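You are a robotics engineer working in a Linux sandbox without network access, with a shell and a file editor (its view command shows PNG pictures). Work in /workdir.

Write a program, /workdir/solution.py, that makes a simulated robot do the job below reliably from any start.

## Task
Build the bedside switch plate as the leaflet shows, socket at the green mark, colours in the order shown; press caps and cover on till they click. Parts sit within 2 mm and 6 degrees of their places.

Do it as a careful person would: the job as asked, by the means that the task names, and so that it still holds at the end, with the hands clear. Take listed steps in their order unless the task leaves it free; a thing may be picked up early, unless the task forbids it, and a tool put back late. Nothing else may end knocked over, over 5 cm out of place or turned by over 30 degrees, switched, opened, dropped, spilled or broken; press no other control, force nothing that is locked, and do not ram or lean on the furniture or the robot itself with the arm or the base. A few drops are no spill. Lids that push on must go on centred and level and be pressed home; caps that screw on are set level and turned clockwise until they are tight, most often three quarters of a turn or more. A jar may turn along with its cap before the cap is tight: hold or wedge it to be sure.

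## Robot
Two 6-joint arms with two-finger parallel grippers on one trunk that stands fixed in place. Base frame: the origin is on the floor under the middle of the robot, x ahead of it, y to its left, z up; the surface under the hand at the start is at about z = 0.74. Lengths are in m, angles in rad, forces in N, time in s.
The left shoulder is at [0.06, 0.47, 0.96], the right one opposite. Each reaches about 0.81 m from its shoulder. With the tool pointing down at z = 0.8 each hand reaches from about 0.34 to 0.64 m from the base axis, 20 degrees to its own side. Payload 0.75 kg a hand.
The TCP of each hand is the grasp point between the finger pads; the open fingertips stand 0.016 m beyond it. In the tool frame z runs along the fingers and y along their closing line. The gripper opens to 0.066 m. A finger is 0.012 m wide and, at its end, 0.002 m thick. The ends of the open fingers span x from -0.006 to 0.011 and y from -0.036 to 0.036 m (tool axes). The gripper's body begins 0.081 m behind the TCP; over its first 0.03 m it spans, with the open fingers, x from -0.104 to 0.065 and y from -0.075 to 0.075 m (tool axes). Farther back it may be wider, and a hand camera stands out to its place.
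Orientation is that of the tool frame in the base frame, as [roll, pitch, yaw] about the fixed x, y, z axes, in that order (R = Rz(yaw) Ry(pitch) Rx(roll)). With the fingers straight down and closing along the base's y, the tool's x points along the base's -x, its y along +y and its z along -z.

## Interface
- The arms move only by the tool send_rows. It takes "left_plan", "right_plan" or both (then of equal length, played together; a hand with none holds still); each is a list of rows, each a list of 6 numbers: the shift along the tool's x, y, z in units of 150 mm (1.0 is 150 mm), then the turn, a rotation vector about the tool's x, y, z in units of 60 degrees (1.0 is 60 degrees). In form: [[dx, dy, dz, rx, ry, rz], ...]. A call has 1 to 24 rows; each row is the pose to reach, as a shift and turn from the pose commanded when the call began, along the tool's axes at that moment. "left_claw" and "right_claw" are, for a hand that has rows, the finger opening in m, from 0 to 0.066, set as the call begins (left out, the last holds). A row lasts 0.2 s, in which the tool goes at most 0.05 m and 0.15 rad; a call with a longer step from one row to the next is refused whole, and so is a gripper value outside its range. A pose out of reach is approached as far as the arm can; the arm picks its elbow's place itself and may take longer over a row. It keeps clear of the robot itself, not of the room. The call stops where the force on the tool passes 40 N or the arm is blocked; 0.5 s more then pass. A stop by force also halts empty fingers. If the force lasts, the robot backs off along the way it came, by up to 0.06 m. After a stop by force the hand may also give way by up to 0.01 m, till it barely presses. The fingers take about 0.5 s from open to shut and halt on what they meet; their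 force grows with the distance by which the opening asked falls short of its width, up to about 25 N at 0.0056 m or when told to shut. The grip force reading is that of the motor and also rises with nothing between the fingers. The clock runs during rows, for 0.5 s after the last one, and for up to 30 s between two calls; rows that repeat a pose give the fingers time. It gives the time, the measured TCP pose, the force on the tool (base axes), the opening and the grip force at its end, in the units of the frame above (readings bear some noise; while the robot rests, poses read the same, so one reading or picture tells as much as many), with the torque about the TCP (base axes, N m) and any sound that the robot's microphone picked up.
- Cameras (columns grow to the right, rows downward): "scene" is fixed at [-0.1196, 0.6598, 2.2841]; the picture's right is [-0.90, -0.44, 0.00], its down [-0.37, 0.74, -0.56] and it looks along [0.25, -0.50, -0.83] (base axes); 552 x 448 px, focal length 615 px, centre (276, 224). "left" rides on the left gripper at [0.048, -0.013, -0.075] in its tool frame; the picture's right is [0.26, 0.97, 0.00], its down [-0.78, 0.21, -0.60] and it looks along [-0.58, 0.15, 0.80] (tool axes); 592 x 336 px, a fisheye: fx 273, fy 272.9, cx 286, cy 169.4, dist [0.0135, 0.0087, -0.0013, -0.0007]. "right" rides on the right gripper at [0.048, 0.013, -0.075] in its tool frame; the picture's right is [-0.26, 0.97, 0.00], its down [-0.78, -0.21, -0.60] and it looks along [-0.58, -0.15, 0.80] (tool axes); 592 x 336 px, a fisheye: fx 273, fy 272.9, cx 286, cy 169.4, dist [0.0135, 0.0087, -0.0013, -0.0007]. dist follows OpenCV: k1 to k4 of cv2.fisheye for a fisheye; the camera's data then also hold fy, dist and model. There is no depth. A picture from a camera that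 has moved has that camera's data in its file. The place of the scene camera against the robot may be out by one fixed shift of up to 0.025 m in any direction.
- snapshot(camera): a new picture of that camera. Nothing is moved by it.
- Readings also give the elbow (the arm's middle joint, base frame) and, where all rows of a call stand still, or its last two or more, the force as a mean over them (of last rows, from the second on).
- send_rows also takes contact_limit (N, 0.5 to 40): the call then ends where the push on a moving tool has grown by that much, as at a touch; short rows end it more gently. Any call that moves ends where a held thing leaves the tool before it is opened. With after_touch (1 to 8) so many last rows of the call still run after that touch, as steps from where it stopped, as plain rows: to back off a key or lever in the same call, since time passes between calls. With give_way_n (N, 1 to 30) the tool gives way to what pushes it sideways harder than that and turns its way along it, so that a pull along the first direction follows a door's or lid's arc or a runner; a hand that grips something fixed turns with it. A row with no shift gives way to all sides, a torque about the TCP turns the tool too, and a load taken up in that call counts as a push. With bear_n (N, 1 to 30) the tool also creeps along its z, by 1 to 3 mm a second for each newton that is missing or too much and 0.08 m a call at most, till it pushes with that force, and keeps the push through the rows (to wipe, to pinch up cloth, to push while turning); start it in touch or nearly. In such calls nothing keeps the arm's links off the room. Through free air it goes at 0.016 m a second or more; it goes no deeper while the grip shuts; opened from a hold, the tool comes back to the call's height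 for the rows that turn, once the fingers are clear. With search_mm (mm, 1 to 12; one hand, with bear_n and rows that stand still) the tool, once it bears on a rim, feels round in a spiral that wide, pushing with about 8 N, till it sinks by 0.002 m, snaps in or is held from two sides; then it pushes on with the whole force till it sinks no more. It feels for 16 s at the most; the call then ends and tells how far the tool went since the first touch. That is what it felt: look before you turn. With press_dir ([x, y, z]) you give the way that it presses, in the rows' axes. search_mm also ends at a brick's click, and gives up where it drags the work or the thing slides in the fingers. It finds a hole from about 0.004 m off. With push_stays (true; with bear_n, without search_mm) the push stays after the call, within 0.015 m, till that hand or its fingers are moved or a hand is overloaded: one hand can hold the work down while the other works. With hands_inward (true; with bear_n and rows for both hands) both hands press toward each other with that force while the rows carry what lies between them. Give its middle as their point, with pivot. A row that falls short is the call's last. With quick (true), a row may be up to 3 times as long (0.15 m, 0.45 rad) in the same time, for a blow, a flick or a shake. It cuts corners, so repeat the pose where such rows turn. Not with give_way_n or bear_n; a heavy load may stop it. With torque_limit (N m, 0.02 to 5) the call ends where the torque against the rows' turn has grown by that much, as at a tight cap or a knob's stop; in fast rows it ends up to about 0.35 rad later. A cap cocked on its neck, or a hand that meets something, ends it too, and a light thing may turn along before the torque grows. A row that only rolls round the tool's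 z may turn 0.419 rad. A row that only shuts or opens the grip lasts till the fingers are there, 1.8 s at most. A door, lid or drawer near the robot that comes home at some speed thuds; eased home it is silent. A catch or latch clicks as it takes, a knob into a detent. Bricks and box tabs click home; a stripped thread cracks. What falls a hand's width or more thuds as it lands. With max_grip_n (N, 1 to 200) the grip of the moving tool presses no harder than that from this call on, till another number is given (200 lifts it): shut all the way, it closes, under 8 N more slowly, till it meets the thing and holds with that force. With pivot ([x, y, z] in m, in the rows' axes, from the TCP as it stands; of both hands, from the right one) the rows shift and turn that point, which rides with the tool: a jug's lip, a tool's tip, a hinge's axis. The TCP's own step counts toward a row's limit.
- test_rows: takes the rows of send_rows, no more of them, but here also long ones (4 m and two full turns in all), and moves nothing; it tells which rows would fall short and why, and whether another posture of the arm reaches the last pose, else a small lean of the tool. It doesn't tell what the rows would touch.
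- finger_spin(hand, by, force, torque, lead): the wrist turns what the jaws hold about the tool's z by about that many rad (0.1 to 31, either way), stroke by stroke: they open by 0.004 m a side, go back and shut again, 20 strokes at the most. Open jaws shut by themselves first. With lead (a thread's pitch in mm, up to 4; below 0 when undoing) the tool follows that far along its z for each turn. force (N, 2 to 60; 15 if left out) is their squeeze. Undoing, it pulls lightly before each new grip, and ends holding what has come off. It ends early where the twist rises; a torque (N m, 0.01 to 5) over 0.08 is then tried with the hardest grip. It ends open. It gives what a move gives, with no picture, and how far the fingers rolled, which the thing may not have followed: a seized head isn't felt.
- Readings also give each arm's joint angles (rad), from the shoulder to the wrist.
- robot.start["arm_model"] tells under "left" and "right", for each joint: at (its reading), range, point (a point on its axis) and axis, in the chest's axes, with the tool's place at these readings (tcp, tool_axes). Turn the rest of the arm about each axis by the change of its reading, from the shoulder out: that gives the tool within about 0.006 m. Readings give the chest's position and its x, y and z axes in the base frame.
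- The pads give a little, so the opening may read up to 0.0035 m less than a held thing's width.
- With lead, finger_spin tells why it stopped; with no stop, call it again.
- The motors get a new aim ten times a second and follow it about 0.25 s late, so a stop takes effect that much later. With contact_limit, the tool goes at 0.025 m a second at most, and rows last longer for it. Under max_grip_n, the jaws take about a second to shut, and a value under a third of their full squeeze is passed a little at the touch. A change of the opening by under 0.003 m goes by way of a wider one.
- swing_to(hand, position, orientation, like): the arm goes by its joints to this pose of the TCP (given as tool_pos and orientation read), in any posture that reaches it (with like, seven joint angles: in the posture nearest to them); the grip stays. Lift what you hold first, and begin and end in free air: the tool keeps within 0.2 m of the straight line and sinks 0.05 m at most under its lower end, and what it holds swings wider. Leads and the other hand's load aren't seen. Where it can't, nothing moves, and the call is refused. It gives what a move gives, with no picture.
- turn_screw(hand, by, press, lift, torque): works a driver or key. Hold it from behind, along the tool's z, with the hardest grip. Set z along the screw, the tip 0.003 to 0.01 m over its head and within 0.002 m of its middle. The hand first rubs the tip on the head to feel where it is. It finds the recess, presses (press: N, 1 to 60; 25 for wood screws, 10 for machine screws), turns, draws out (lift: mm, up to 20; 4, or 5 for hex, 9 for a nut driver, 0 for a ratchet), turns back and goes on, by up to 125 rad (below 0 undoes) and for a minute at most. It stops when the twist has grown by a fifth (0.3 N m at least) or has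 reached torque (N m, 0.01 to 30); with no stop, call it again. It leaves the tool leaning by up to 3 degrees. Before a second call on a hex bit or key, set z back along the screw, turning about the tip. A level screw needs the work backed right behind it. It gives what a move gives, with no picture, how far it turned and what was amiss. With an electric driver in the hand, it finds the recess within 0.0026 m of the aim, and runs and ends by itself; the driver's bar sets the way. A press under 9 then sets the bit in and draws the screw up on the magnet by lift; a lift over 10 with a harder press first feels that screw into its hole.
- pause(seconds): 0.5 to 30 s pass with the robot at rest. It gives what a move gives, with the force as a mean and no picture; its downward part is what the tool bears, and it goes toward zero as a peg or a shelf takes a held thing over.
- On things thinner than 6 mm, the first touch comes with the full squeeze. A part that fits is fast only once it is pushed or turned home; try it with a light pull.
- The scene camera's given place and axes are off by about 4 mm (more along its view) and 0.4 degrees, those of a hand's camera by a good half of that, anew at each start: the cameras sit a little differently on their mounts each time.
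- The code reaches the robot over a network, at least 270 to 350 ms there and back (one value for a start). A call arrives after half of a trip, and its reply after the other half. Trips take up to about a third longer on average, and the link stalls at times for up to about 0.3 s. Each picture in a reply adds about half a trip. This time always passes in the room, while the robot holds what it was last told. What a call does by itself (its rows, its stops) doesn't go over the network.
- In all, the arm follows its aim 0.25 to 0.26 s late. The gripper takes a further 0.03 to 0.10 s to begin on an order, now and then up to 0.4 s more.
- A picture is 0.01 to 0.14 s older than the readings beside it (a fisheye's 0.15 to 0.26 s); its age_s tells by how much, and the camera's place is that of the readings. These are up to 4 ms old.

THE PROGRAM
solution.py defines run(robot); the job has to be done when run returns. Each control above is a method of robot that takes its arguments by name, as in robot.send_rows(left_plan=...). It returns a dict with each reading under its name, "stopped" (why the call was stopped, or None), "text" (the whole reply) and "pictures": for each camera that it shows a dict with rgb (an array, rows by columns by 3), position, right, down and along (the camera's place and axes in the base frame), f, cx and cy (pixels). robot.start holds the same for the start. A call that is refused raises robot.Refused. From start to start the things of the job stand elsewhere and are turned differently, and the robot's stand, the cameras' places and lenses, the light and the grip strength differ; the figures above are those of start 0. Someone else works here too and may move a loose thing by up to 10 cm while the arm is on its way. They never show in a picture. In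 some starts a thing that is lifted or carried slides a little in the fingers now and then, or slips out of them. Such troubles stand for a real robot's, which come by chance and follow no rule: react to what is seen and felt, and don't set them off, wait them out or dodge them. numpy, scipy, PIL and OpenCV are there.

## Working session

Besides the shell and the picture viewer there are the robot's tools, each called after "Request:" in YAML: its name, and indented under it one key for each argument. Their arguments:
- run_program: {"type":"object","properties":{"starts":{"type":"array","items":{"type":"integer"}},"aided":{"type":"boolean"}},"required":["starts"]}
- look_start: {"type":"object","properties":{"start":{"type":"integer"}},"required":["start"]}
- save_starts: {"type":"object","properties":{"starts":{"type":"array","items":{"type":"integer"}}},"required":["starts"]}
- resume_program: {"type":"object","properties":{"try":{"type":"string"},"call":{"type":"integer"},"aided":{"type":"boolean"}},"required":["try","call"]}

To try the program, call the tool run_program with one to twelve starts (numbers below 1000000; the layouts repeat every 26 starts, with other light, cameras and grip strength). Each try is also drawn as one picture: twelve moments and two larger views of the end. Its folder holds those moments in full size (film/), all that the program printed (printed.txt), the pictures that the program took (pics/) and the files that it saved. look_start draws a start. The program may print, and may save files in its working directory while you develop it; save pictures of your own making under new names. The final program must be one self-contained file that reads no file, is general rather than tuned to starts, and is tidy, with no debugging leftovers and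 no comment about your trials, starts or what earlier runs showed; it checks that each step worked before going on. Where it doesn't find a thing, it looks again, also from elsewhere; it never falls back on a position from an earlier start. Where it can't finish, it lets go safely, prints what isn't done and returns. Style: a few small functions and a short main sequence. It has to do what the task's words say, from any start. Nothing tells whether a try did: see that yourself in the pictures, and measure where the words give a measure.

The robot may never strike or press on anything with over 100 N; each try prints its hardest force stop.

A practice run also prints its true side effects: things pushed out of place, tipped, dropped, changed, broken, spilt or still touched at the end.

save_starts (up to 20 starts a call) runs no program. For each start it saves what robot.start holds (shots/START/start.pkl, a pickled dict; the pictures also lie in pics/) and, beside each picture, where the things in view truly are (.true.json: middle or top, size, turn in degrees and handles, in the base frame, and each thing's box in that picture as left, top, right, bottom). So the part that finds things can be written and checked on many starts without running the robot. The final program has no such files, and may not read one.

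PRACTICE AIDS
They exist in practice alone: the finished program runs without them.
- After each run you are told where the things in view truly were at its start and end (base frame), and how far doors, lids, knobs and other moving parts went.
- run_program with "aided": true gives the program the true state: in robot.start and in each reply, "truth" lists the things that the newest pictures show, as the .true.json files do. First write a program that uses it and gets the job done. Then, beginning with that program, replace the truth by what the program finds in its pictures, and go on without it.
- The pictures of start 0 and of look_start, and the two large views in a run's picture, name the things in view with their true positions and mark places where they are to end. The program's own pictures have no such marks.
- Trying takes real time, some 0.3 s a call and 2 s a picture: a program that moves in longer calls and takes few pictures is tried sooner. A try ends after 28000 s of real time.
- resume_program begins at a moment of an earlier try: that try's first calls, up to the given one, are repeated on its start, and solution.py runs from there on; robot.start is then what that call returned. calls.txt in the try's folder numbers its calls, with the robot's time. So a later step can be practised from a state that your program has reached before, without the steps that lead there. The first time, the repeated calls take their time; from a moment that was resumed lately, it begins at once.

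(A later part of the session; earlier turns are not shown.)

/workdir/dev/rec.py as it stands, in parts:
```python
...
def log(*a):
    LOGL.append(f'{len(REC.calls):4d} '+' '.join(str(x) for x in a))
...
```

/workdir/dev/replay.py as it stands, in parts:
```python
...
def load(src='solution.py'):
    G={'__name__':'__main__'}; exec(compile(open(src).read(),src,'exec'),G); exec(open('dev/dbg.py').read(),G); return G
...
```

```bash
cd /workdir; cat dev/p3*.py dev/p4*.py
```

```text
# ---------------------------------------------------------------- seeing

def hidden(points, eye, shape, frame, margin):
    """Which points have a solid of the shape, grown by the margin, before them."""
    back = inv(frame)
    start = apply(back, points)[:, None]
    way = apply(back, eye) - start + 1e-12
    low = (shape.solids[:, :, 0] - margin - start) / way
    high = (shape.solids[:, :, 1] + margin - start) / way
    return (np.minimum(low, high).max(2).clip(0) < np.maximum(low, high).min(2)).any(1)


class View:
    """One picture of a hand camera, with the camera's pose."""

    def __init__(self, picture, camera):
        self.camera = camera
        self.image = cv2.GaussianBlur(picture["rgb"].astype(np.float32), (0, 0), 0.7)
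        self.focal = np.array([picture["f"], picture["fy"]])
        self.centre = np.array([picture["cx"], picture["cy"]]) - 0.5
        self.lens = np.r_[picture["dist"][::-1], 1.0]
        self.free = np.zeros(self.image.shape[:2], np.float32)
        cv2.circle(self.free, tuple(self.centre.astype(int)), int(1.07 * picture["f"]), 1, -1)
        self.free[:3] = self.free[-3:] = self.free[:, :3] = self.free[:, -3:] = 0
        self.unclaimed = np.ones_like(self.free)

    def project(self, points):
        local = apply(inv(self.camera), points)
        radius = norm(local[..., :2], axis=-1, keepdims=True) + 1e-12
        angle = np.minimum(np.arctan2(radius, local[..., 2:]), 1.7)
        bent = angle * np.polyval(self.lens, angle ** 2)
        return self.centre + self.focal * local[..., :2] * bent / radius

    @staticmethod
    def sample(image, pixels, how=cv2.INTER_CUBIC):
        grid = pixels.astype(np.float32).reshape(len(pixels), -1, 2)
        values = cv2.remap(image, grid, None, how, borderMode=cv2.BORDER_REPLICATE)
        return values.reshape(pixels.shape[:-1] + image.shape[2:])

    def shows(self, points, things=(), blockers=()):
        """Which points are in the picture, not behind the things and not even nearly behind the blockers."""
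        seen = self.sample(self.free, self.project(points), cv2.INTER_NEAREST) > 0
        for group, margin in ((things, -0.1 * MM), (blockers, 1.5 * MM)):
            for shape, frame in group:
                seen[seen] = ~hidden(points[seen], self.camera[:3, 3], shape, frame, margin)
        return seen

    def mask_fingers(self, tool, opening):
        for side in (-1, 1):
            outward = np.array([0, opening / MM / 2, 0])
            root = (np.array([(-33, 8, -70), (-25, 38, -70), (19, 27, -40)]) + outward) * (1, side, 1)
            knuckle = np.array([(x, y, z) for y in (13, 40) for x, z in
                                ((-30, -75), (14, -36), (22, -38), (27, -45), (26, -56), (5, -72))])
            for corners in (np.vstack([finger_corners(opening, side), root]),
                            (knuckle + outward) * (1, side, 1)):
                cloud = np.linspace(corners[:, None], corners[None], 5).reshape(-1, 3)
                hull = cv2.convexHull(self.project(apply(tool, cloud * MM)).round().astype(np.int32))
                cv2.fillConvexPoly(self.free, hull, 0)
                cv2.polylines(self.free, [hull], True, 0, 5)

    def visible(self, things, blockers=()):
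        """Edge points and directions of the (shape, pose) pairs that nothing hides."""
        points = np.vstack([apply(frame, shape.points) for shape, frame in things])
        tangents = np.vstack([shape.tangents @ frame[:3, :3].T for shape, frame in things])
        seen = self.shows(points, things, blockers)
        return points[seen], tangents[seen]

    def claim(self, things, blockers):
        """Keep the edges of known things out of later fits."""
        points, tangents = self.visible(things, blockers)
        strokes = self.project(np.stack([points - 1.5 * MM * tangents, points + 1.5 * MM * tangents], 1))
        cv2.polylines(self.unclaimed, list(strokes.round().astype(np.int32)), False, 0, 3)

    def edges_across(self, pixels, alongs, normals, reach):
        """For every half pixel along each normal: the nearest edge's offset and weight."""
        steps = np.arange(-reach - 1, reach + 1.25, 0.5)
        line = pixels[:, None] + steps[:, None] * normals[:, None]
        profile = np.mean([self.sample(self.image, line + aside * alongs[:, None]) for aside in range(-2, 3)], axis=0)
        slope = norm(profile[:, 2:] - profile[:, :-2], axis=2)
        before, here, after = slope[:, :-2], slope[:, 1:-1], slope[:, 2:]
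        contrast = here / (0.38 * profile[:, 2:-2].mean(2) + 22)
        peak = (here > before) & (here >= after) & (contrast > 0.025)
        offset = steps[2:-2] + 0.25 * np.clip((before - after) / (before - 2 * here + after - 1e-6), -1, 1)
        weight = peak * contrast ** 2 / (contrast ** 2 + 0.06 ** 2)
        weight *= self.sample(self.unclaimed, line[:, 2:-2], cv2.INTER_NEAREST)
        index = np.arange(peak.shape[1])
        below = np.maximum.accumulate(np.where(peak, index, -999), axis=1)
        above = np.minimum.accumulate(np.where(peak, index, 999)[:, ::-1], axis=1)[:, ::-1]
        nearest = np.where(index - below < above - index, below, above).clip(0, index[-1])
        return np.take_along_axis(offset, nearest, 1), np.take_along_axis(weight, nearest, 1)

    def align(self, things, centre, covariance, blockers=(), starts=80):
        """The motion about centre that lays the things' edges on the picture's.

        Returns it as a twist, with the share of edges that match and the
        information matrix of the fit.
        """
        twist, prior = np.zeros(6), inv(covariance)
        scatter = np.random.default_rng(0).normal(size=(starts, 6)) @ np.linalg.cholesky(covariance).T
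        scatter[0] = 0
        for guesses, widths in ((scatter, (4, 3, 2, 1.5, 1, 1, 0.7)),
                                (scatter[:starts // 4 + 1] * 0.2, (2, 1.5, 1, 0.7, 0.7)),
                                (scatter[:1] * 0, (0.7, 0.7, 0.7))):
            motion = about(centre, twist)
            points, tangents = self.visible([(shape, motion @ frame) for shape, frame in things], blockers)
            if len(points) < 20:
                return np.zeros(6), 0.0, np.zeros((6, 6))
            pixels = self.project(points)
            flow = np.stack([self.project(points + d * 1e-5) - pixels for d in np.eye(3)], 2) / 1e-5
            alongs = np.einsum("nij,nj->ni", flow, tangents) * MM
            normals = alongs[:, ::-1] * (1, -1) / norm(alongs, axis=1, keepdims=True)
            push = np.einsum("ni,nij->nj", normals, flow)
            jacobian = np.hstack([push, np.cross(points - centre - twist[:3], push)])
            squares = (jacobian[:, :, None] * jacobian[:, None]).reshape(-1, 36)
            reach = int(min(60, np.abs(guesses @ jacobian.T).max() + 5))
            offsets, weights = self.edges_across(pixels, alongs, normals, reach)
            rows = np.arange(len(points))
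            for width in widths:
                moved = guesses @ jacobian.T
                columns = (2 * (moved + reach)).round().astype(int).clip(0, 4 * reach)
                miss = offsets[rows, columns] - moved
                trust = weights[rows, columns] * np.exp(-0.5 * (miss / width) ** 2)
                information = (trust @ squares).reshape(-1, 6, 6)
                pull = (trust * miss) @ jacobian - (twist + guesses) @ prior
                guesses = guesses + np.linalg.solve(information + prior, pull[..., None])[..., 0]
            total = twist + guesses
            best = np.argmax(trust.sum(1) - 0.5 * ((total @ prior) * total).sum(1))
            twist = total[best]
        return twist, trust[best].mean(), information[best]

    def fit(self, shape, frame, covariance, blockers=(), centre=None, starts=80):
        """A thing's pose, refined from a guess, and how well it matches."""
        centre = frame[:3, 3] if centre is None else centre
        twist, match, _ = self.align([(shape, frame)], centre, covariance, blockers, starts)
        return about(centre, twist) @ frame, match

    @cached_property
    def white(self):
        """The colour of the lit table."""
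        pixels = self.image[::4, ::4][self.free[::4, ::4] > 0]
        order = np.argsort(pixels.sum(1))
        return pixels[order[int(0.7 * len(order)):int(0.9 * len(order))]].mean(0)

    def colours(self, points, blockers=()):
        """The colours at those points that the picture shows, beside the table's."""
        return (self.sample(self.image, self.project(points))[self.shows(points, (), blockers)] + 4) / (self.white + 4)

    def candidates(self, shape, foot, count):
        """Likely poses of a shape that stands level at a height, best first."""
        cell = (3 if shape.half[0] > 0.05 else 1.5) * MM
        span, middle = np.arange(-120, 120) * cell, self.camera[:3, 3] + 0.12 * self.camera[:3, 2]
        ground = np.dstack(np.meshgrid(middle[0] + span, middle[1] + span))
        level = (np.abs(shape.tangents[:, 2]) < 0.1) & (shape.points[:, 2] > 0.75 * shape.points[:, 2].max())
        size = int(norm(shape.points[level, :2], axis=1).max() / cell) + 2
        layers = {}
        for height in np.unique(shape.points[level, 2]):
            plane = np.dstack([ground, np.full(ground.shape[:2], foot + height)])
            flat = self.sample(self.image, self.project(plane))
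            dy, dx = np.gradient(flat, axis=(0, 1)) / (0.25 * flat.mean(2, keepdims=True) + 55)
            grain = ((dx + 1j * dy) ** 2).sum(2)
            grain *= self.shows(plane) / (np.abs(grain) + 0.06 ** 2)
            layers[height] = [cv2.GaussianBlur(part.astype(np.float32), (0, 0), 0.8)
                              for part in (grain.real, grain.imag)]
        yaws = np.arange(-np.pi, 0, 2.2 / size)
        scores = np.zeros((len(yaws),) + ground.shape[:2], np.float32)
        for score, yaw in zip(scores, yaws):
            for height, layer in layers.items():
                chosen = level & (shape.points[:, 2] == height)
                x, y, _ = (apply(spin(yaw), shape.points[chosen]) / cell).round().astype(int).T + size
                expected = -(apply(spin(yaw), shape.tangents[chosen]) @ (1, 1j, 0)) ** 2
                for part, values in zip(layer, (expected.real, expected.imag)):
                    kernel = np.zeros((2 * size + 1,) * 2, np.float32)
                    np.add.at(kernel, (y, x), values / level.sum())
                    score += cv2.filter2D(part, -1, kernel, borderType=cv2.BORDER_CONSTANT)
        top = scores.max(0)
        peaks = np.argwhere((top == cv2.dilate(top, np.ones((9, 9)))) & (top > 0.08))
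        peaks = sorted(map(tuple, peaks), key=lambda at: -top[at])[:count]
        return [pose((*ground[at], foot), (0, 0, yaws[scores[:, at[0], at[1]].argmax()])) for at in peaks]



# ---------------------------------------------------------------- the arms

JOINTS = [0, 1, 3, 4, 5, 6]                      # the third reading is no joint
STRETCHED = 0.35                                 # the elbow is never straighter than this
INWARD = 1.35                                    # swung in farther, the upper arm meets the trunk
TIPS = shift(2.7, 0, 16.6)                       # between the fingertips, from the TCP
LEAD = np.array([[-2.5, -46, -12, -3, -4, -4],   # how far a joint's aim has to be ahead of it,
                 [2.5, -5, 0, 3, 4, 4]]) / 1000  # as its angle falls and as it grows


def grip(x, y, z, yaw=0.0, lean=0.0):
    """The tool's pose with its fingertips at a point (mm), coming from above."""
    return shift(x, y, z) @ spin(yaw) @ pose(turn=(np.pi, 0, 0)) @ pose(turn=(0, -lean, 0)) @ inv(TIPS)


def hand_points(opening):
    """Points on the outside of the hand, in tool axes: fingers, rail, cameras and wrist."""
    reach = opening / 2
    rims = [(-2, 7.5, reach + 3, 16), (-5, 9, reach + 7, 6), (-15, 15, reach + 18, -20), (-27, 27, reach + 40, -45),
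            (-30, 30, 75, -81), (45, 65, 28, -62), (45, 65, 9, -62), (-104, -65, 25, -81), (-104, 45, 35, -130),
            (-40, 40, 40, -200)]
    return np.array([(x, y, z) for back, front, wide, z in rims
                     for x in np.linspace(back, front, 2 + int(front - back) // 30) for y in (-wide, wide)]) * MM


class Chain:
    """An arm's kinematics."""

    def __init__(self, model, chest):
        self.zero, self.limits, pivots, axes = (np.array(model[key])[JOINTS]
                                                for key in ("at", "range", "point", "axis"))
        self.pivots, self.axes = pivots + chest, axes / norm(axes, axis=1, keepdims=True)
        self.home = placed(np.add(model["tcp"], chest), model["tool_axes"])

    def forward(self, joints):
        """The tool's pose and its Jacobian."""
        link, pivots, axes = np.eye(4), [], []
        turns = Rotation.from_rotvec(self.axes * (joints - self.zero)[:, None]).as_matrix()
        for pivot, axis, turn in zip(self.pivots, self.axes, turns):
            pivots.append(apply(link, pivot))
            axes.append(link[:3, :3] @ axis)
            link[:3, 3], link[:3, :3] = apply(link, pivot - turn @ pivot), link[:3, :3] @ turn
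        tool = link @ self.home
        return tool, np.hstack([np.cross(axes, tool[:3, 3] - pivots), axes]).T

    def solve(self, target, joints):
        """Joint angles near the given ones for a pose, or None."""
        weights = np.repeat([1, 0.2], 3)
        for _ in range(30):
            tool, jacobian = self.forward(joints)
            miss, slope = gap(tool, target) * weights, jacobian.T * weights
            if norm(miss) < 2e-6:
                joints = (joints + np.pi) % (2 * np.pi) - np.pi
                inside = np.abs(joints - self.limits.mean(1)) < np.ptp(self.limits, axis=1) / 2 - 0.005
                return joints if inside.all() else None
            joints = joints + np.linalg.solve(slope @ slope.T + 0.3 * (miss @ miss) * np.eye(6), slope @ miss)
            joints[[2, 4]] = np.maximum(joints[[2, 4]], (STRETCHED, 0.1))
        return None


class Arm:
    """An arm that makes up for its joints' friction and for the errors of its readings."""

    def __init__(self, robot, side):
        self.robot, self.side = robot, side
        self.chain = Chain(robot.start["arm_model"][side], robot.start["chest position"])
        self.error = np.zeros(9)                 # of the six joints and of the shoulder's place
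        self.spread = np.diag([0.04, 0.015, 0.015, 0.04, 0.04, 0.03, 0.02, 0.01, 0.006]) ** 2
        self.lead = LEAD.copy()
        self.mounts, self.mount, self.aim = [], None, None
        self.load, self.held = None, None        # the part in hand, and its pose from the tool
        self.clicks = 0                          # things heard to snap in, less those heard to come loose
        self.read(robot.start)

    def listen(self, reply):
        heard = reply["text"].partition("heard:")[2]
        self.clicks += heard.count("snap") - heard.count("pop")

    def read(self, reply):
        self.reply, self.opening = reply, reply[f"{self.side}_opening"]
        self.listen(reply)
        turn = Rotation.from_euler("xyz", reply[f"{self.side}_orientation"])
        self.reading = pose(reply[f"{self.side}_tool_pos"], turn.as_rotvec())
        coarse = np.array(reply[f"{self.side}_joint angles"])[JOINTS]
        exact = self.chain.solve(self.reading, coarse)
        self.joints = coarse if exact is None else exact

    @property
    def tool(self):
        return pose(self.error[6:]) @ self.chain.forward(self.joints + self.error[:6])[0]

    def joints_for(self, target, near=None):
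        near = self.joints * (1, 1, 1, 0, 1, 0) if near is None else near
        joints = self.chain.solve(pose(-self.error[6:]) @ target, near + self.error[:6])
        return None if joints is None else joints - self.error[:6]

    def slack(self, *targets):
        """How far the joints keep from the ends of their ways at these poses; 0 out of reach."""
        least = np.inf
        for target in targets:
            joints = self.joints_for(target)
            if joints is None:
                return 0
            to_limit = min(INWARD - joints[0], np.abs(self.chain.limits.T - joints).min())
            least = min(least, joints[2] - STRETCHED, 2 * joints[4] - 0.4, 5 * to_limit)
        return least

    def drawn_in(self, target):
        """The pose, brought as far toward the shoulder as the arm needs."""
        inward = np.r_[(self.chain.pivots[1] - target[:3, 3])[:2], 0, 0, 0, 0]
        nearer = (nudged(target, inward * share) for share in np.arange(0, 0.2, 0.01))
        return next((at for at in nearer if self.slack(at) > 0.05), target)

    def route(self, start, end):
        """Poses on a straight line, turned so that the wrist's joints move evenly; none out of reach."""
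        first, last = self.joints_for(start), self.joints_for(end)
        if first is None or last is None:
            return []
        count = int(max(norm(gap(start, end)[:3]) / 0.028, np.abs(last - first).max() / 0.11)) + 2
        way = []
        for joints, place in zip(np.linspace(first, last, count) + self.error[:6],
                                 np.linspace(start[:3, 3], end[:3, 3], count) - self.error[6:]):
            for _ in range(5):
                tool, jacobian = self.chain.forward(joints)
                joints[:3] += np.linalg.solve(jacobian[:3, :3], place - tool[:3, 3]).clip(-0.3, 0.3)
                joints[2] = max(joints[2], STRETCHED + 0.03)
            way.append(pose(self.error[6:]) @ tool)
        return way

    def aim_for(self, joints, sense):
        """The pose to command for joints that move in the given senses; the shoulder's lag grows with the reach."""
        lead = self.lead.mean(0) + sense * (self.lead[1] - self.lead[0]) / 2
        lead[1] *= norm(self.chain.forward(joints)[0][:2, 3] - self.chain.pivots[1, :2]) / 0.5
        return self.chain.forward(joints + lead)[0]

    def anchor(self):
        """Make the commanded pose a known one; for free air only."""
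        aim = self.aim_for(self.joints, 0)
        self.read(self.robot.swing_to(
            hand=self.side, position=aim[:3, 3].tolist(), like=list(self.reply[f"{self.side}_joint angles"]),
            orientation=Rotation.from_matrix(aim[:3, :3]).as_euler("xyz").tolist()))
        self.aim = aim

    def send(self, aims, opening=None):
        """Command these poses in turn; raises Trouble where the robot stops short."""
        ways = zip([self.aim] + aims, aims)
        aims = [aim for start, end in ways for aim in between(start, end, 0.048, 0.145)]
        for first in range(0, len(aims), 24):
            batch = aims[first:first + 24]
            rows = [gap(np.eye(4), inv(self.aim) @ aim) / np.repeat([0.15, 60 * DEG], 3) for aim in batch]
            order = {f"{self.side}_plan": np.array(rows).tolist()}
            if opening is not None and not first:
                order[f"{self.side}_claw"] = opening
            self.read(self.robot.send_rows(**order))
            self.aim = batch[-1]
            if self.reply["stopped"] or "out of reach" in self.reply["text"]:
                self.aim = self.reading
                raise Trouble(f"the {self.side} arm stopped: {self.reply['stopped'] or 'out of reach'}")

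    def fingers(self, millimetres):
        self.send([self.aim] * 3, millimetres * MM)

    def move(self, *targets, step=0.03, opening=None, free=True):
        """Go straight through the poses, each joint led by what its friction takes."""
        joints, aims, sense = self.joints, [], np.zeros(6)
        ways = zip((self.tool,) + targets, targets)
        way = [at for start, end in ways for at in between(start, end, step, 4 * step)]
        last = gap(way[-1], ([self.tool] + way)[-2])
        if norm(last[:3]) > 0.006:
            way[-1:] = [nudged(way[-1], last * rest) for rest in (0.4, 0.1, 0)]
        for target in way:
            ahead = self.joints_for(target, joints)
            if ahead is None:
                raise Trouble(f"out of the {self.side} arm's reach")
            sense = np.clip(sense + (ahead - joints) / 0.001, -1, 1)
            joints = ahead
            aims.append(self.aim_for(joints, sense))
        self.send(aims + aims[-1:], None if opening is None else opening * MM)
        if free:
            self.lead += [sense == -1, sense == 1] * np.clip(0.15 * (joints - self.joints), -0.002, 0.002)

    def look(self, landmarks=(), blockers=()):
        """A new view; the landmarks in it correct the arm's idea of where it is."""
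        reply = self.robot.snapshot(camera=self.side)
        picture = reply["pictures"][self.side]
        self.listen(reply)
        told = inv(self.reading) @ placed(picture["position"], [picture[key] for key in ("right", "down", "along")])
        view = View(picture, told)
        if self.opening > 0.035 and len(self.mounts) < 12:
            fingers, match = view.fit(fingers_shape(self.opening), np.eye(4),
                                      doubt((1.2, 1.2, 3), 0.15, told), centre=told[:3, 3])
            if match > 0.6:
                self.mounts.append(gap(told, inv(fingers) @ told))
        self.mount = nudged(told, np.median(self.mounts or [np.zeros(6)], axis=0))
        view.camera = self.tool @ self.mount
        view.mask_fingers(self.tool, self.opening)
        if landmarks:
            self.calibrate(view, landmarks, blockers)
        return view

    def calibrate(self, view, landmarks, blockers=(), seen=None):
        """One step of a Kalman filter on the errors of the readings.

        With seen, the first landmark is taken to appear at that pose.
        """
        self.spread += np.diag(np.repeat([0.001, 0.002, 0.0004], 3)) ** 2
        effect = np.hstack([self.chain.forward(self.joints + self.error[:6])[1], np.eye(6, 3)])
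        link, tool = self.spread @ effect.T, self.tool
        if seen is None:
            twist, match, information = view.align(landmarks, tool[:3, 3], effect @ link, blockers)
            noise = 20 * inv(information + np.eye(6)) + doubt(0.3, 0.1)
        else:
            twist, match, noise = -gap(tool, landmarks[0][1] @ inv(seen) @ tool), 1, doubt(5, 1.5)
        if match > 0.45:
            self.error -= link @ np.linalg.solve(effect @ link, twist)
            self.spread -= link @ inv(effect @ link + noise) @ link.T
            self.spread = (self.spread + self.spread.T) / 2
            view.camera = self.tool @ self.mount
        return match
```

```bash
cd /workdir; cat dev/p5*.py; cat dev/build.sh; cat dev/m3.py; ls runs | tail -15; cat tmp/c3.py; cat tmp/a2.py; cat dev/mkres.py
```

```text
# ---------------------------------------------------------------- finding things

def likeness(view, part, frame, blockers=()):
    """How much the hue, shade and symbol at a pose are the part's, from 0 to 1."""
    middle = np.array([0, 0, part.shape.height / 2])
    inside = view.colours(apply(frame, middle + 0.8 * (part.shape.points - middle)), blockers)
    if part.shape is FRAME or len(inside) < 20:
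        return 1
    least_glare = np.argsort(inside.min(1))[len(inside) // 6:len(inside) // 3]
    body = inside[least_glare].mean(0)
    shade = body.max()
    hue = np.abs(body / shade - part.tint).max() * min(1, shade / 0.4)
    faults = [hue / 0.42, (shade - 0.17) / 0.27] if part.dark else [hue / 0.29, (0.3 - shade) / 0.19]
    if part.symbol:
        spots = view.colours(apply(frame, np.array([(x * MM, y * MM, part.shape.height) for x, y in part.symbol])))
        faults += list(1 - np.abs(np.log(spots.sum(1) / body.sum())) / 0.8)
    return np.exp(-np.sum(np.clip(faults, 0, None) ** 4))


def judge(views, part, frame):
    """How much better the part matches at a place than beside it in the nearest views, and its pose."""
    points = apply(frame, part.shape.points)
    views = [view for view in views if view.shows(points).mean() > (0.5 if part.plate else 0.75)]
    views, scores = sorted(views, key=lambda view: norm(gap(view.camera, frame)[:3]))[:4], []
    narrow, wide = doubt((1.3, 1.3, 0.7), (0.3, 0.3, 1)), part.doubt(frame, 2.5, 4)
    for view in views[:2] * part.may_lean:
        frame, _ = max((view.fit(part.shape, frame @ pose(turn=(roll, 0, 0)), 2 * wide) for roll in (-0.3, 0, 0.3)),
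                       key=lambda fit: fit[1])
    for view in views:
        fitted, match = view.fit(part.shape, frame, narrow if scores else wide, starts=30)
        frame = frame if scores else fitted
        scores.append(match * likeness(view, part, fitted))
        if scores[0] < 0.1:
            break
    score = sum(scores) / max(1.5, len(scores) + 0.2)
    if score < 0.38:
        return 0, frame
    clutter = [view.fit(part.shape, frame @ shift(x, y), narrow, starts=10)[1]
               for view in views[:2] for x, y in ((22, 0), (-22, 0), (0, 22), (0, -22))]
    return score - 0.7 * np.mean(clutter), frame


def sightings(views, part):
    """Where the views show a thing like the part: scores and poses."""
    guesses = []
    for view, level in product(views, (3, 16, 32, BOX_TOP + 10) if part.may_lean else [part.plate * REST_TOP]):
        for guess in view.candidates(part.shape, TABLE_Z + level * MM, 4 if part.plate else 20):
            if not any(norm(gap(guess, other) * (1, 1, 1, 0, 0, 0.015)) < 0.004 for other in guesses):
                guesses.append(guess)
    return [found for found in (judge(views, part, guess) for guess in guesses) if found[0] > 0.19]


def clearance(points, things):
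    """How far the points keep from the things, each taken as a block down to the table."""
    least = np.full(points.shape[:-1], np.inf)
    for shape, frame in things:
        local = apply(inv(frame), points)
        beside = (np.abs(local[..., :2]) - shape.half).max(-1)
        least = np.minimum(least, np.maximum(beside, local[..., 2] - shape.height))
    return least.min(-1)


def box_in(view):
    """The pose that fits the back box with its green mark best, and how well."""
    best = None, 0
    for seen in view.candidates(BOX, TABLE_Z, 4):
        for wide in (14, 5):
            fits = [view.fit(BOX, seen @ shift(x, y), doubt(0.7 * wide, 3), starts=150)
                    for x in (-wide, 0, wide) for y in (-wide, 0, wide)]
            seen, match = max(fits, key=lambda fit: fit[1] * (fit[0][2, 2] > np.cos(9 * DEG)))
        marks = view.colours(apply(seen, np.linspace(*GREEN_MARK.T, 9) * MM))
        if match > best[1] and any(green > 1.05 * max(red, blue) for red, green, blue in marks):
            best = seen, match
    return best


def find_box(arm, stations):
    """Where the arm sees the back box, and the view."""
    for station in stations:
        arm.move(station, step=0.04, opening=66)
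        view = arm.look()
        seen, match = box_in(view)
        if match > 0.65:
            return seen, view
    raise Trouble(f"the {arm.side} hand does not see the back box")


def find_sheet(views, box):
    """The leaflet that leans somewhere behind the box, as a list of obstacles."""
    best, most = [], 0.4
    for x in range(-160, 161, 16):
        guesses = [box @ shift(x, y) @ spin(yaw) @ pose(turn=(62 * DEG, 0, 0))
                   for y in range(90, 180, 17) for yaw in (-0.15, -0.05, 0.05, 0.15)]
        frame, _ = max((views[0].fit(SHEET, guess, doubt((7, 7, 0.5), (0.2, 0.4, 2.5)), [(BOX, box)])
                        for guess in guesses), key=lambda fit: fit[1])
        match = np.mean([view.fit(SHEET, frame, doubt((4, 4, 1), (0.2, 0.5, 1)), [(BOX, box)])[1] for view in views])
        if match > most:
            best, most = [(SHEET_WITH_MARGIN, frame)], match
    return best


#!/bin/bash
# build.sh final | build.sh NAME (dev main dev/NAME.py)
cd /workdir
cat dev/p[1-9]_*.py > tmp/all.py
if [ "$1" = final ]; then cp tmp/all.py solution.py; else cat tmp/all.py dev/rec.py dev/hooks.py dev/$1.py > solution.py; echo "run=recorded(run)" >> solution.py; fi
python3 -m py_compile solution.py && wc -l solution.py

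def _rec(o,b):
    if b.busy.load:
        for c in (b.busy.side,'scene'):
            REC.snapshot(camera=c);DATA.append(dict(kind='extra'))
    log('NOTE recover');return o(b)
_fn('recover',_rec)
def _po(o,b,part,*a):
    n=len(REC.calls);r=o(b,part,*a);log('NOTE','p%d:%d:%d'%(a[0],r,len(REC.calls)-n-3));return r
_fn('press',_po)
def _si(o,views,part,*a):
    r=o(views,part,*a);log('SIGHT',part.name,' '.join('%d'%(100*s)+fmt(gap(np.eye(4),f)[[0,1,5]]*U[[0,1,5]],0) for s,f in sorted(r,key=lambda r:-r[0])[:14]));return r
_fn('sightings',_si)
def _fs(o,views,box):
    r=o(views,box);log('SHEET',r and fmt(np.r_[(inv(box)@r[0][1])[:2,3]*1e3,yaw_of(inv(box)@r[0][1])/DEG],0));return r
_fn('find_sheet',_fs)
def _run(o,robot):
    o(robot);REC.snapshot(camera='scene') if type(REC.robot).__name__!='Offline' else 0
_fn('run',_run)
def _ps(o,b,part,*a):
    r=o(b,part,*a);spot,arm,hold,width=r
    log('PLAN',part.name,arm.side,'lean%d s%d'%(round(np.degrees(np.arccos(-hold[2,2]))),1e3*(spin(-yaw_of(hold))@hold@TIPS)[0,3]),'yaw%d'%round(yaw_of(hold)/DEG),fmt(spot[:2,3]*1e3,0),
        'room %d %d'%(1e3*b.room(apply(part.pose@hold,approach_points(width)),part)[0],1e3*b.room(apply(spot@hold,hand_points(width+9)),part)[0]),
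        'slack %.2f %.2f'%(arm.slack(part.pose@hold),arm.slack(spot@hold)));return r
_fn('plan_shift',_ps)
025_start30
025_start35
025_start87
026_start110
026_start119
026_start139
026_start159
026_start165
026_start191
026_start20
026_start21
026_start22
026_start23
026_start24
026_start25
# c3.py RUN FROM TO : moves + truth changes of things on the box (box frame, mm from seat)
import sys,pickle,re
d,a,b=sys.argv[1],int(sys.argv[2]),int(sys.argv[3])
st,calls=pickle.load(open(f'runs/{d}/log.pkl','rb'));L=open(f'runs/{d}/dev.txt').read().split('\n')
bx=[t['centre'][0]+.08 for r in [st]+[c[2] for c in calls] for t in r.get('truth') or [] if t['name']=='blue dispenser pump head']
bx=bx[0] if bx else .485
seen=set()
for c in range(a,min(b,len(calls))+1):
    n,k,r=calls[c-1];out=[]
    for l in L:
        if l[:4].strip()==str(c) and ' cal ' not in l:
            m=re.match(r'.* move r \[(\S+) (\S+) (\S+)\] miss \[(\S+) (\S+) (\S+).*F (\[.*\]) (o\S+)',l)
            if m: v=[float(x) for x in m.groups()[:6]];out.append('mv(%.0f %.0f %.0f) miss(%.0f %.0f %.0f) F%s'%(-190-v[1],v[0]-bx*1e3,v[2]-797,-v[4],v[3],v[5],m[7]))
            else: out.append(l[5:70])
    if n=='snapshot' or len(sys.argv)>4:
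        for t in r.get('truth') or []:
            if 'centre' in t and 'yaw' in t and t['centre'][2]>.78 and 'pump' not in t['name']:
                z0=.802 if 'cover' in t['name'] else .794 if 'frame' in t['name'] else .79 if 'module' in t['name'] else .805
                p=[round((-.19-t['centre'][1])*1e3),round((t['centre'][0]-bx)*1e3),round((t['centre'][2]-z0)*1e3)]
                s='%s%s y%.0f t%s'%(t['name'][:5],p,t['yaw']+90,t.get('tilt'))
                if 'cover' in t['name'] or abs(p[2])>0 or abs(p[1])>1 or t.get('tilt'): out.append(s.replace(' tNone','').replace(', ',' '))
    if out: print(c,' | '.join(out))
import sys;sys.path.insert(0,'dev')
from data import *
ims=[];sc=float(sys.argv[2]);crop=None if sys.argv[3]=='full' else (160,70,460,336)
for a in sys.argv[4:]:
    s,c=a.split(':');c=int(c)
    r=next(records(f'runs/{sys.argv[1]}_start{s}',None,lambda r:r.call>=c))
    ims.append(draw(r.view,[([(r.part.shape,r.result[0])],[])] if r.part else [],sc,crop,text=f'{r.view.n} {r.kind}',gamma=.5))
montage(ims,int(1500//ims[0].shape[1]))
# mkres.py RUN CALL BODY.py -> solution.py that restores the bench at that (snapshot) call and runs body(bench)
import sys,pickle,base64,os,numpy as np
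from scipy.spatial.transform import Rotation
run,call,body=sys.argv[1],int(sys.argv[2]),sys.argv[3]
D=pickle.load(open(f'runs/{run}/data.pkl','rb'));st,calls=pickle.load(open(f'runs/{run}/log.pkl','rb'))
D=[d for d in D if d.get('call',1e9)<=call];S={'parts':D[-1]['parts'],'box':D[-1]['box'],'model':st['arm_model'],'next':[c[:2] for c in calls[call:call+40]]}
S['stand']=[next((d['parts'][i][0] for d in D if d['parts'][i][0] is not None),None) for i in range(16)]
for sd in('left','right'):
    d=[d for d in D if d['side']==sd][-1]
    for n,k,r in calls[:call]:
        if n=='swing_to' and k['hand']==sd: p,R=np.array(k['position']),Rotation.from_euler('xyz',k['orientation'])
        if sd+'_plan' in k: w=np.array(k[sd+'_plan'][-1]);p,R=p+R.apply(w[:3]*.15),R*Rotation.from_rotvec(w[3:]*np.pi/3)
    S[sd]=(d['error'],np.linalg.inv(d['tool'])@d['camera'],p,R.as_rotvec())
S['load']=(D[-1]['part'],np.linalg.inv(D[-1]['tool'])@D[-1]['result'][0]) if D[-1]['kind']=='track' else None
open('dev/_r.py','w').write(open('dev/m3.py').read()+f'''
import base64
S=pickle.loads(base64.b64decode({base64.b64encode(pickle.dumps(S))!r}))
def run(robot):
    robot.start=dict(robot.start,arm_model=S['model'],**{{k:v for k,v in robot.pause(seconds=.5).items() if k!='pictures'}})
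    b=Bench(robot);b.box=S['box'];b.fixed=[(BOX,b.box)];b.busy=b.right
    for p,(a,s),st in zip(b.parts,S['parts'],S['stand']): p.pose,p.seated,p.stand=a,s,st
    for arm in(b.left,b.right):
        arm.error,mount,p,r=S[arm.side];arm.aim=pose(p,r);arm.spread=np.diag(np.repeat([.002,.003,.001],3))**2
    arm=b.right;arm.look();arm.mounts=[gap(arm.mount if not arm.mounts else nudged(arm.mount,-arm.mounts[0]),mount)]*12
    if S['load']: arm.load,arm.held=b.parts[S['load'][0]],S['load'][1]
    arm.clicks=sum(p.clicks and p.seated for p in b.parts)
    body(b)
def peek(names=('cover plate',),cam='right'):
    r=REC.snapshot(camera=cam);DATA.append(dict(kind='extra'))
    log('PEEK',[(t['name'][:5],t['centre'],t.get('yaw'),t.get('tilt'),t.get('foot_top_z')) for t in r.get('truth') or [] if t['name'] in names])
'''+open(body).read())
os.system('dev/build.sh _r')
```

```bash
cd /workdir; python3 tmp/c3.py 026_start20 484 506 | cut -c1-200; sed -n 490,502p runs/026_start20/calls.txt | cut -c1-220; ls runs/026_start20 runs/026_start20/film
```

```text
484 locate 0.88 [0.3 -0.6 0.3 -0.1 -0.1 -0.1]
485 mv(147 -204 -26) miss(0 0 -0) F[2 0 5]
487 mv(148 -204 -14) miss(-1 0 -2) F[-2 -1 -10]
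488 track 0.90 [-0.2 0.5 -0.0 0.3 -0.1 -0.2]
489 mv(2 -31 76) miss(2 -2 -5) F[-16 -9 -2]
490 track 0.86 [-0.4 0.0 0.3 -0.3 -0.1 -0.0]
491 mv(2 -31 58) miss(0 0 -1) F[3 0 4]
492 track 0.88 [-0.7 -0.6 -0.2 -0.2 -0.2 0.1]
493 mv(2 -31 50) miss(0 0 -1) F[1 1 3]
494 track 0.80 [0.1 0.3 -0.1 -0.0 -0.0 -0.1]
495 mv(2 -31 39) miss(0 0 -0) F[5 3 5]
496 mv(-2 -35 39) miss(0 0 -2) F[16 8 -5]
497 mv(-1 -35 37) miss(0 0 -1) F[12 7 -0]
499 mv(-1 -32 66) miss(1 -1 -2) F[-1 0 -9]
500 mv(1 -44 87) miss(0 -1 1) F[14 9 -2]
501 check_seated 0.61 [-8.1 2.1 -1.1 -0.2 0.0 0.0]
502 mv(-147 -3 55) miss(-0 -0 2) F[-0 -0 3]
504 mv(-147 -3 20) miss(1 -0 -0) F[4 3 4]
505 mv(-125 -3 20) miss(-0 -0 2) F[19 19 -3]
506 mv(-147 -3 55) miss(-0 -1 3) F[1 -0 -7]
490 997.6 s snapshot
491 999.7 s send_rows
492 1000.1 s snapshot
493 1001.8 s send_rows
494 1002.2 s snapshot
495 1004.3 s send_rows
496 1005.7 s send_rows
497 1007.0 s send_rows
498 1009.3 s send_rows
499 1011.6 s send_rows
500 1016.3 s send_rows
501 1016.7 s snapshot
502 1021.5 s send_rows
runs/026_start20:
calls.txt
data.pkl
dev.txt
film
film.png
log.pkl
pics
printed.txt
solution.py

runs/026_start20/film:
00_0s.png
01_61s.png
02_131s.png
03_256s.png
04_393s.png
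05_607s.png
06_836s.png
07_1144s.png
08_1385s.png
09_1708s.png
10_1998s.png
11_2254s.png
```

```bash
cd /workdir; python3 tmp/c3.py 026_start159 512 530 | cut -c1-200; sed -n 518,528p runs/026_start159/calls.txt | cut -c1-260; python3 - <<'E'
import pickle
st,calls=pickle.load(open('/workdir/runs/026_start159/log.pkl','rb'))
for i in range(520,527):
    print(i+1,calls[i][0],len(calls[i][1].get('right_plan',[])),calls[i][2]['text'][:500].replace('\n',' | '))
E
```

```text
513 mv(74 44 55) miss(-0 1 1) F[1 0 -8]
514 mv(74 44 53) miss(0 -1 -1) F[-18 -9 -1]
515 TEXT ['heard: snap'] | mv(74 44 22) miss(-1 1 10) F[-2 -1 17]
516 mv(74 44 55) miss(-0 -0 0) F[-2 -1 -8] | NOTE p9:1:0 | PICK cover plate right [333 -324 752 -0 -0 -95] z [0.001 -0.001 -
517 mv(129 -186 27) miss(-2 1 -1) F[11 6 -5]
518 locate 0.86 [0.8 -1.5 0.8 -0.3 0.1 0.2]
519 mv(129 -187 -7) miss(-1 1 1) F[3 3 6]
520 locate 0.91 [0.0 -0.1 -0.1 0.1 0.0 -0.1]
521 mv(129 -187 -27) miss(-0 1 1) F[3 1 5]
523 mv(129 -187 -15) miss(-0 1 -1) F[-2 -1 -11]
524 track 0.94 [-0.4 -0.7 0.6 0.3 0.1 0.1]
525 TEXT ['heard: thud, thud', 'stopped in row 9 (right hand): the he | TROUBLE the right arm stopped: stopped in row 9 (right hand): the
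527 NOTE recover
529 mv(107 -149 73) miss(-0 1 7) F[12 7 -2]
518 1039.6 s snapshot
519 1042.4 s send_rows
520 1042.7 s snapshot
521 1044.6 s send_rows
522 1046.3 s send_rows
523 1048.0 s send_rows
524 1048.3 s snapshot
525 1052.2 s send_rows
526 1052.5 s snapshot
527 1052.9 s snapshot
528 1054.5 s send_rows
521 send_rows 5 t: 1044.6 | left_tool_pos: [0.2963, 0.2146, 0.9306] | left_orientation: [-3.133, 0.04, 3.137] | left_contact_force: [0.2, -0.2, -0.2] | left_moment: [0.02, 0.05, -0.02] | left_opening: 0.0658 | left_grasp_force: 0.1 | left_joint angles: [0.838, 0.035, 0.0, 1.976, -0.026, 1.1, 0.843] | left_elbow: [0.1069, 0.4179, 1.258] | right_tool_pos: [0.3059, -0.3213, 0.7678] | right_orientation: [-3.118, 0.009, -1.637] | right_contact_force: [2.7, 1.2, 5.2] | right_moment: [-0.14, 0.27, -0.01] | right_opening: 0.0299 | right_grasp_for
522 send_rows 3 t: 1046.3 | left_tool_pos: [0.2963, 0.2146, 0.9306] | left_orientation: [-3.133, 0.04, 3.137] | left_contact_force: [-0.2, -0.5, 1.0] | left_mean force: [-0.03, -0.12, 0.19] | left_moment: [0.01, 0.03, 0.0] | left_opening: 0.0658 | left_grasp_force: 0.1 | left_joint angles: [0.838, 0.035, 0.0, 1.976, -0.026, 1.1, 0.843] | left_elbow: [0.1069, 0.4179, 1.258] | right_tool_pos: [0.3056, -0.3215, 0.7676] | right_orientation: [-3.118, 0.007, -1.637] | right_contact_force: [3.5, 1.0, 6.5] | right_mean force: [2.83, 1.09, 5.62]
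523 send_rows 5 t: 1048.0 | left_tool_pos: [0.2963, 0.2146, 0.9306] | left_orientation: [-3.133, 0.04, 3.137] | left_contact_force: [-0.6, 0.7, 0.0] | left_moment: [-0.01, -0.01, 0.02] | left_opening: 0.0658 | left_grasp_force: 0.0 | left_joint angles: [0.838, 0.035, 0.0, 1.976, -0.026, 1.1, 0.843] | left_elbow: [0.1069, 0.4179, 1.258] | right_tool_pos: [0.3068, -0.3215, 0.7787] | right_orientation: [-3.121, 0.002, -1.635] | right_contact_force: [-2.5, -0.9, -11.2] | right_moment: [0.16, -0.18, -0.06] | right_opening: 0.0211 | right_grasp
524 snapshot 0 taken
525 send_rows 21 t: 1052.2 | left_tool_pos: [0.2963, 0.2147, 0.9306] | left_orientation: [-3.133, 0.04, 3.137] | left_contact_force: [0.3, 0.3, 0.6] | left_moment: [0.02, -0.02, -0.03] | left_opening: 0.0658 | left_grasp_force: 0.2 | left_joint angles: [0.838, 0.035, 0.0, 1.976, -0.026, 1.1, 0.843] | left_elbow: [0.1069, 0.4179, 1.258] | right_tool_pos: [0.3455, -0.2977, 0.868] | right_orientation: [3.082, -0.037, -1.644] | right_contact_force: [11.0, 5.9, -3.1] | right_moment: [0.0, 0.16, -0.03] | right_opening: 0.0 | right_grasp_force: 2
526 snapshot 0 taken
527 snapshot 0 taken
```

```bash
cd /workdir; ls runs/026_start159/pics | tail -70 | head -20; python3 - <<'E'
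import pickle
st,calls=pickle.load(open('/workdir/runs/026_start159/log.pkl','rb'))
print(calls[524][2]['text'][300:])
import numpy as np
print(np.round(np.array(calls[524][1]['right_plan'])*[150,150,150,60,60,60],1))
E
cat tmp/c2.py tmp/k4.py; python3 tmp/c2.py 'runs/0[12]*' | cut -c1-200 | tail -40
```

```text
924_right.json
924_right.png
929_right.json
929_right.png
931_right.json
931_right.png
933_right.json
933_right.png
935_right.json
935_right.png
937_right.json
937_right.png
940_right.json
940_right.png
942_right.json
942_right.png
944_right.json
944_right.png
946_right.json
946_right.png
258]
right_tool_pos: [0.3455, -0.2977, 0.868]
right_orientation: [3.082, -0.037, -1.644]
right_contact_force: [11.0, 5.9, -3.1]
right_moment: [0.0, 0.16, -0.03]
right_opening: 0.0
right_grasp_force: 25.7
right_joint angles: [0.541, 0.161, 0.0, 2.053, 0.003, 1.0, -0.96]
right_elbow: [0.151, -0.4149, 1.2469]
right joints allow a turn about the tool's z of: [4.014, -2.094]
chest position: [-0.0001, 0.0, 0.9599]
chest axes: [[1.0, 0.0001, 0.0], [-0.0001, 1.0, 0.0], [0.0, 0.0, 1.0]]
heard: thud, thud
stopped in row 9 (right hand): the held thing left the tool; the commanded pose is now the measured one
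[[-0.000e+00 -1.600e+00 -2.210e+01 -1.000e-01  3.000e-01 -1.000e-01]
 [ 1.000e-01 -2.400e+00 -4.520e+01 -1.000e-01  4.000e-01 -0.000e+00]
 [ 2.000e-01 -3.100e+00 -6.820e+01 -0.000e+00  4.000e-01  0.000e+00]
 [ 3.000e-01 -3.700e+00 -9.120e+01  0.000e+00  5.000e-01  1.000e-01]
 [-9.300e+00 -1.620e+01 -8.330e+01 -3.100e+00  1.900e+00  4.000e-01]
 [-2.060e+01 -3.080e+01 -8.320e+01 -4.700e+00  2.400e+00  5.000e-01]
 [-3.190e+01 -4.530e+01 -8.320e+01 -6.100e+00  2.800e+00  6.000e-01]
 [-4.320e+01 -5.990e+01 -8.330e+01 -7.500e+00  3.000e+00  7.000e-01]
 [-5.450e+01 -7.440e+01 -8.330e+01 -8.700e+00  3.100e+00  7.000e-01]
 [-6.580e+01 -8.900e+01 -8.340e+01 -9.900e+00  3.000e+00  6.000e-01]
 [-7.710e+01 -1.034e+02 -8.350e+01 -1.090e+01  2.900e+00  5.000e-01]
 [-8.840e+01 -1.179e+02 -8.360e+01 -1.170e+01  2.600e+00  3.000e-01]
 [-9.980e+01 -1.324e+02 -8.370e+01 -1.250e+01  2.200e+00  0.000e+00]
 [-1.111e+02 -1.468e+02 -8.390e+01 -1.300e+01  1.700e+00 -3.000e-01]
 [-1.224e+02 -1.612e+02 -8.410e+01 -1.340e+01  1.000e+00 -8.000e-01]
 [-1.338e+02 -1.756e+02 -8.430e+01 -1.350e+01  2.000e-01 -1.300e+00]
 [-1.451e+02 -1.899e+02 -8.460e+01 -1.320e+01 -9.000e-01 -2.000e+00]
 [-1.432e+02 -1.869e+02 -7.150e+01 -1.380e+01 -5.000e-01 -1.900e+00]
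 [-1.431e+02 -1.866e+02 -6.720e+01 -1.380e+01 -5.000e-01 -1.900e+00]
 [-1.430e+02 -1.866e+02 -6.570e+01 -1.380e+01 -5.000e-01 -2.000e+00]
 [-1.430e+02 -1.866e+02 -6.570e+01 -1.380e+01 -5.000e-01 -2.000e+00]]
# slip-outs: where, and how the part came to lie
import sys,pickle,re,glob,numpy as np
for d in sorted(glob.glob('runs/'+sys.argv[1])):
    try: st,calls=pickle.load(open(f'{d}/log.pkl','rb'))
    except Exception: continue
    L=open(f'{d}/dev.txt').read().split('\n')
    for i,(n,k,r) in enumerate(calls):
        if 'left the tool' in r['text']:
            pk=[l for l in L if ' PICK ' in l and int(l[:4])<=i][-1];name=pk.split()[2]+' '+pk.split()[3];sd='right' if 'right_plan' in k else 'left'
            nx=next(c[2] for c in calls[i:] if c[0]=='snapshot');sc=[c[2] for c in calls[i:i+3] if c[0]=='snapshot']
            T=[t for s in sc for t in s['truth'] if name in t['name']]
            t=min(T,key=lambda t:np.linalg.norm(np.subtract(t['centre'],r[sd+'_tool_pos'])[:2]),default={})
            print(d[5:],i+1,'+%d'%(i+1-int(pk[:4])),name,re.findall(r'row \d+',r['text'])[0],'of',len(k[sd+'_plan']),'tool',r[sd+'_tool_pos'],'o',r[sd+'_opening'],[t.get(k) for k in('centre','yaw','tilt','foot_top_z')],'gf',calls[i-2][2].get(sd+'_grasp_force'))
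import glob,re,numpy as np
n=0
for f in sorted(glob.glob('runs/0[12]*/dev.txt')):
    L=open(f).read().split('\n');k=0;o=[]
    for l in L:
        if ' PICK' in l: k=0;name=l.split('PICK ')[1].split(' [')[0];n+=1
        m=re.match(r'\s*(\d+) track (\S+) \[(.*)\]',l)
        if m:
            k+=1;v=np.array(m[3].split(),float)
            if k<=2 and (np.linalg.norm(v[:3])>(3.2 if k==1 else 2.2) or np.abs(v[3:]).max()>5): o.append('%s:%s#%d[%s]'%(m[1],name[:3]+name.split()[1][0].upper()+name.split()[-1][0],k,' '.join('%d'%round(x) for x in v)))
    if o and f>'runs/015': print(f[5:-8].replace('_start','/'),*o)
print(n,len(glob.glob('runs/0[12]*/dev.txt')))
```

```bash
cd /workdir; sed -i "s/for t in s\['truth'\]/for t in s.get('truth') or []/" tmp/c2.py; timeout 550 python3 tmp/c2.py '0[12]*' | cut -c1-200 | tail -40; python3 tmp/k4.py | cut -c1-200 | tail -30
```

```text
015_start64 558 +9 cover plate row 8 of 14 tool [0.3951, -0.2662, 0.8231] o 0.0 [[0.36, -0.32, 0.757], -92.0, 0, [0.752, 0.762]] gf 24.2
016_start62 504 +9 cover plate row 15 of 15 tool [0.4424, -0.1928, 0.8503] o 0.0 [[0.47, -0.205, 0.812], -90.0, 16, [0.791, 0.832]] gf 33.5
016_start66 70 +11 grid frame row 6 of 6 tool [0.488, -0.19, 0.8379] o 0.0 [[0.485, -0.184, 0.803], -90.0, 0, [0.801, 0.806]] gf 32.6
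021_start79 216 +27 switch module row 1 of 7 tool [0.4853, -0.1829, 0.8359] o 0.0 [[0.485, -0.179, 0.79], -90.0, 0, [0.773, 0.808]] gf None
021_start82 105 +10 socket module row 9 of 12 tool [0.4241, -0.0653, 0.8566] o 0.0 [[0.375, -0.016, 0.761], -92.0, 85, [0.738, 0.785]] gf 33.4
021_start87 201 +10 switch module row 14 of 14 tool [0.4849, -0.1994, 0.8622] o 0.0 [[0.486, -0.201, 0.804], -90.0, 34, [0.777, 0.83]] gf 27.9
023_start89 124 +10 socket module row 10 of 18 tool [0.4367, -0.0204, 0.8489] o 0.0 [[0.505, 0.041, 0.761], -64.0, 85, [0.738, 0.785]] gf 33.0
025_start87 120 +10 socket module row 8 of 22 tool [0.5882, -0.0615, 0.9058] o 0.0 [[0.62, -0.042, 0.762], -119.0, 87, [0.739, 0.784]] gf 27.8
026_start159 525 +9 cover plate row 9 of 21 tool [0.3455, -0.2977, 0.868] o 0.0 [None, None, None, None] gf 32.8
021/86 305:swiMl#1[2 0 4 -1 0 0]
021/87 69:griFr#2[0 0 -5 0 0 0] 106:socMr#2[1 0 -5 0 -2 0]
022/82 96:socMl#2[0 0 1 8 0 0] 170:swiMl#1[4 0 1 0 -3 0] 250:swiMl#2[1 1 2 -1 0 0] 506:blaRr#2[1 0 3 0 0 0] 548:covPr#2[0 0 -7 0 0 0]
023/61 484:blaRr#2[1 0 4 0 0 0]
023/86 127:swiMl#1[0 -1 -1 -8 -1 1] 260:swiMl#1[0 -1 4 0 2 0]
023/87 91:socMl#2[0 -2 -2 -5 0 0] 106:socMr#2[0 0 -2 0 0 0] 134:swiMl#2[0 7 1 3 1 -1] 146:swiMl#1[-1 4 2 1 0 3] 165:swiMl#1[-1 2 1 7 0 3] 203:swiMl#1[0 -5 4 0 0 1] 241:swiMl#1[0 4 2 7 0 4] 248:swiMl#2
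023/90 283:swiMl#2[0 -2 1 -2 -1 0]
023/92 240:swiMl#1[-1 1 -4 0 -2 0] 242:swiMl#2[1 1 3 0 1 0]
023/93 127:swiMl#1[0 -4 3 -6 1 1]
023/94 272:swiMl#1[0 -1 4 1 0 0] 481:blaRr#2[0 0 -2 0 0 0]
024/104 91:socMl#2[0 1 -2 3 0 0] 403:blaRr#2[0 0 -3 0 -1 0]
024/108 294:swiMl#2[0 0 -2 -1 1 0]
024/87 69:griFr#2[0 0 -4 0 0 0]
024/88 69:griFr#2[0 0 -3 0 0 0]
024/89 89:socMl#1[0 6 0 0 0 2] 497:covPr#2[0 0 -6 0 0 0]
024/95 469:oraLr#2[0 0 -2 0 1 0]
024/97 275:swiMl#1[0 -1 4 -1 1 0]
025/113 122:socMr#2[0 3 0 0 1 -3]
025/133 433:blaRr#2[0 0 -3 0 0 0]
025/144 91:socMl#2[0 1 -2 3 0 0] 303:lamMr#2[0 2 -2 4 0 0] 417:whiRr#2[0 0 -2 0 0 0] 479:blaRr#2[-1 1 -2 0 2 0]
025/27 415:whiRr#2[0 0 -5 0 3 0]
025/29 94:swiMl#1[-2 -2 2 0 1 0] 96:swiMl#2[-1 3 -2 0 0 0] 297:swiMr#2[1 0 -2 0 0 0] 475:bluRr#2[-1 0 -3 0 1 -1]
025/30 401:whiRr#2[0 0 -3 0 0 0]
025/35 106:socMl#2[0 0 -2 -6 -1 0] 399:swiMr#2[0 0 -2 0 -2 -1] 443:socFr#2[0 0 -3 -1 -1 0]
025/87 119:socMr#1[-4 0 0 2 1 1] 144:socMr#1[0 -1 5 -9 0 0]
026/119 242:swiMr#2[0 0 -2 0 -1 0]
026/159 316:swiMr#2[-1 0 -2 0 3 0]
026/191 375:redRr#1[-2 0 -2 0 8 0] 377:redRr#2[-2 0 -1 0 8 0]
026/21 377:blaRr#1[-2 0 -3 0 13 0] 442:blaRr#2[1 0 4 0 0 0]
2205 117
```

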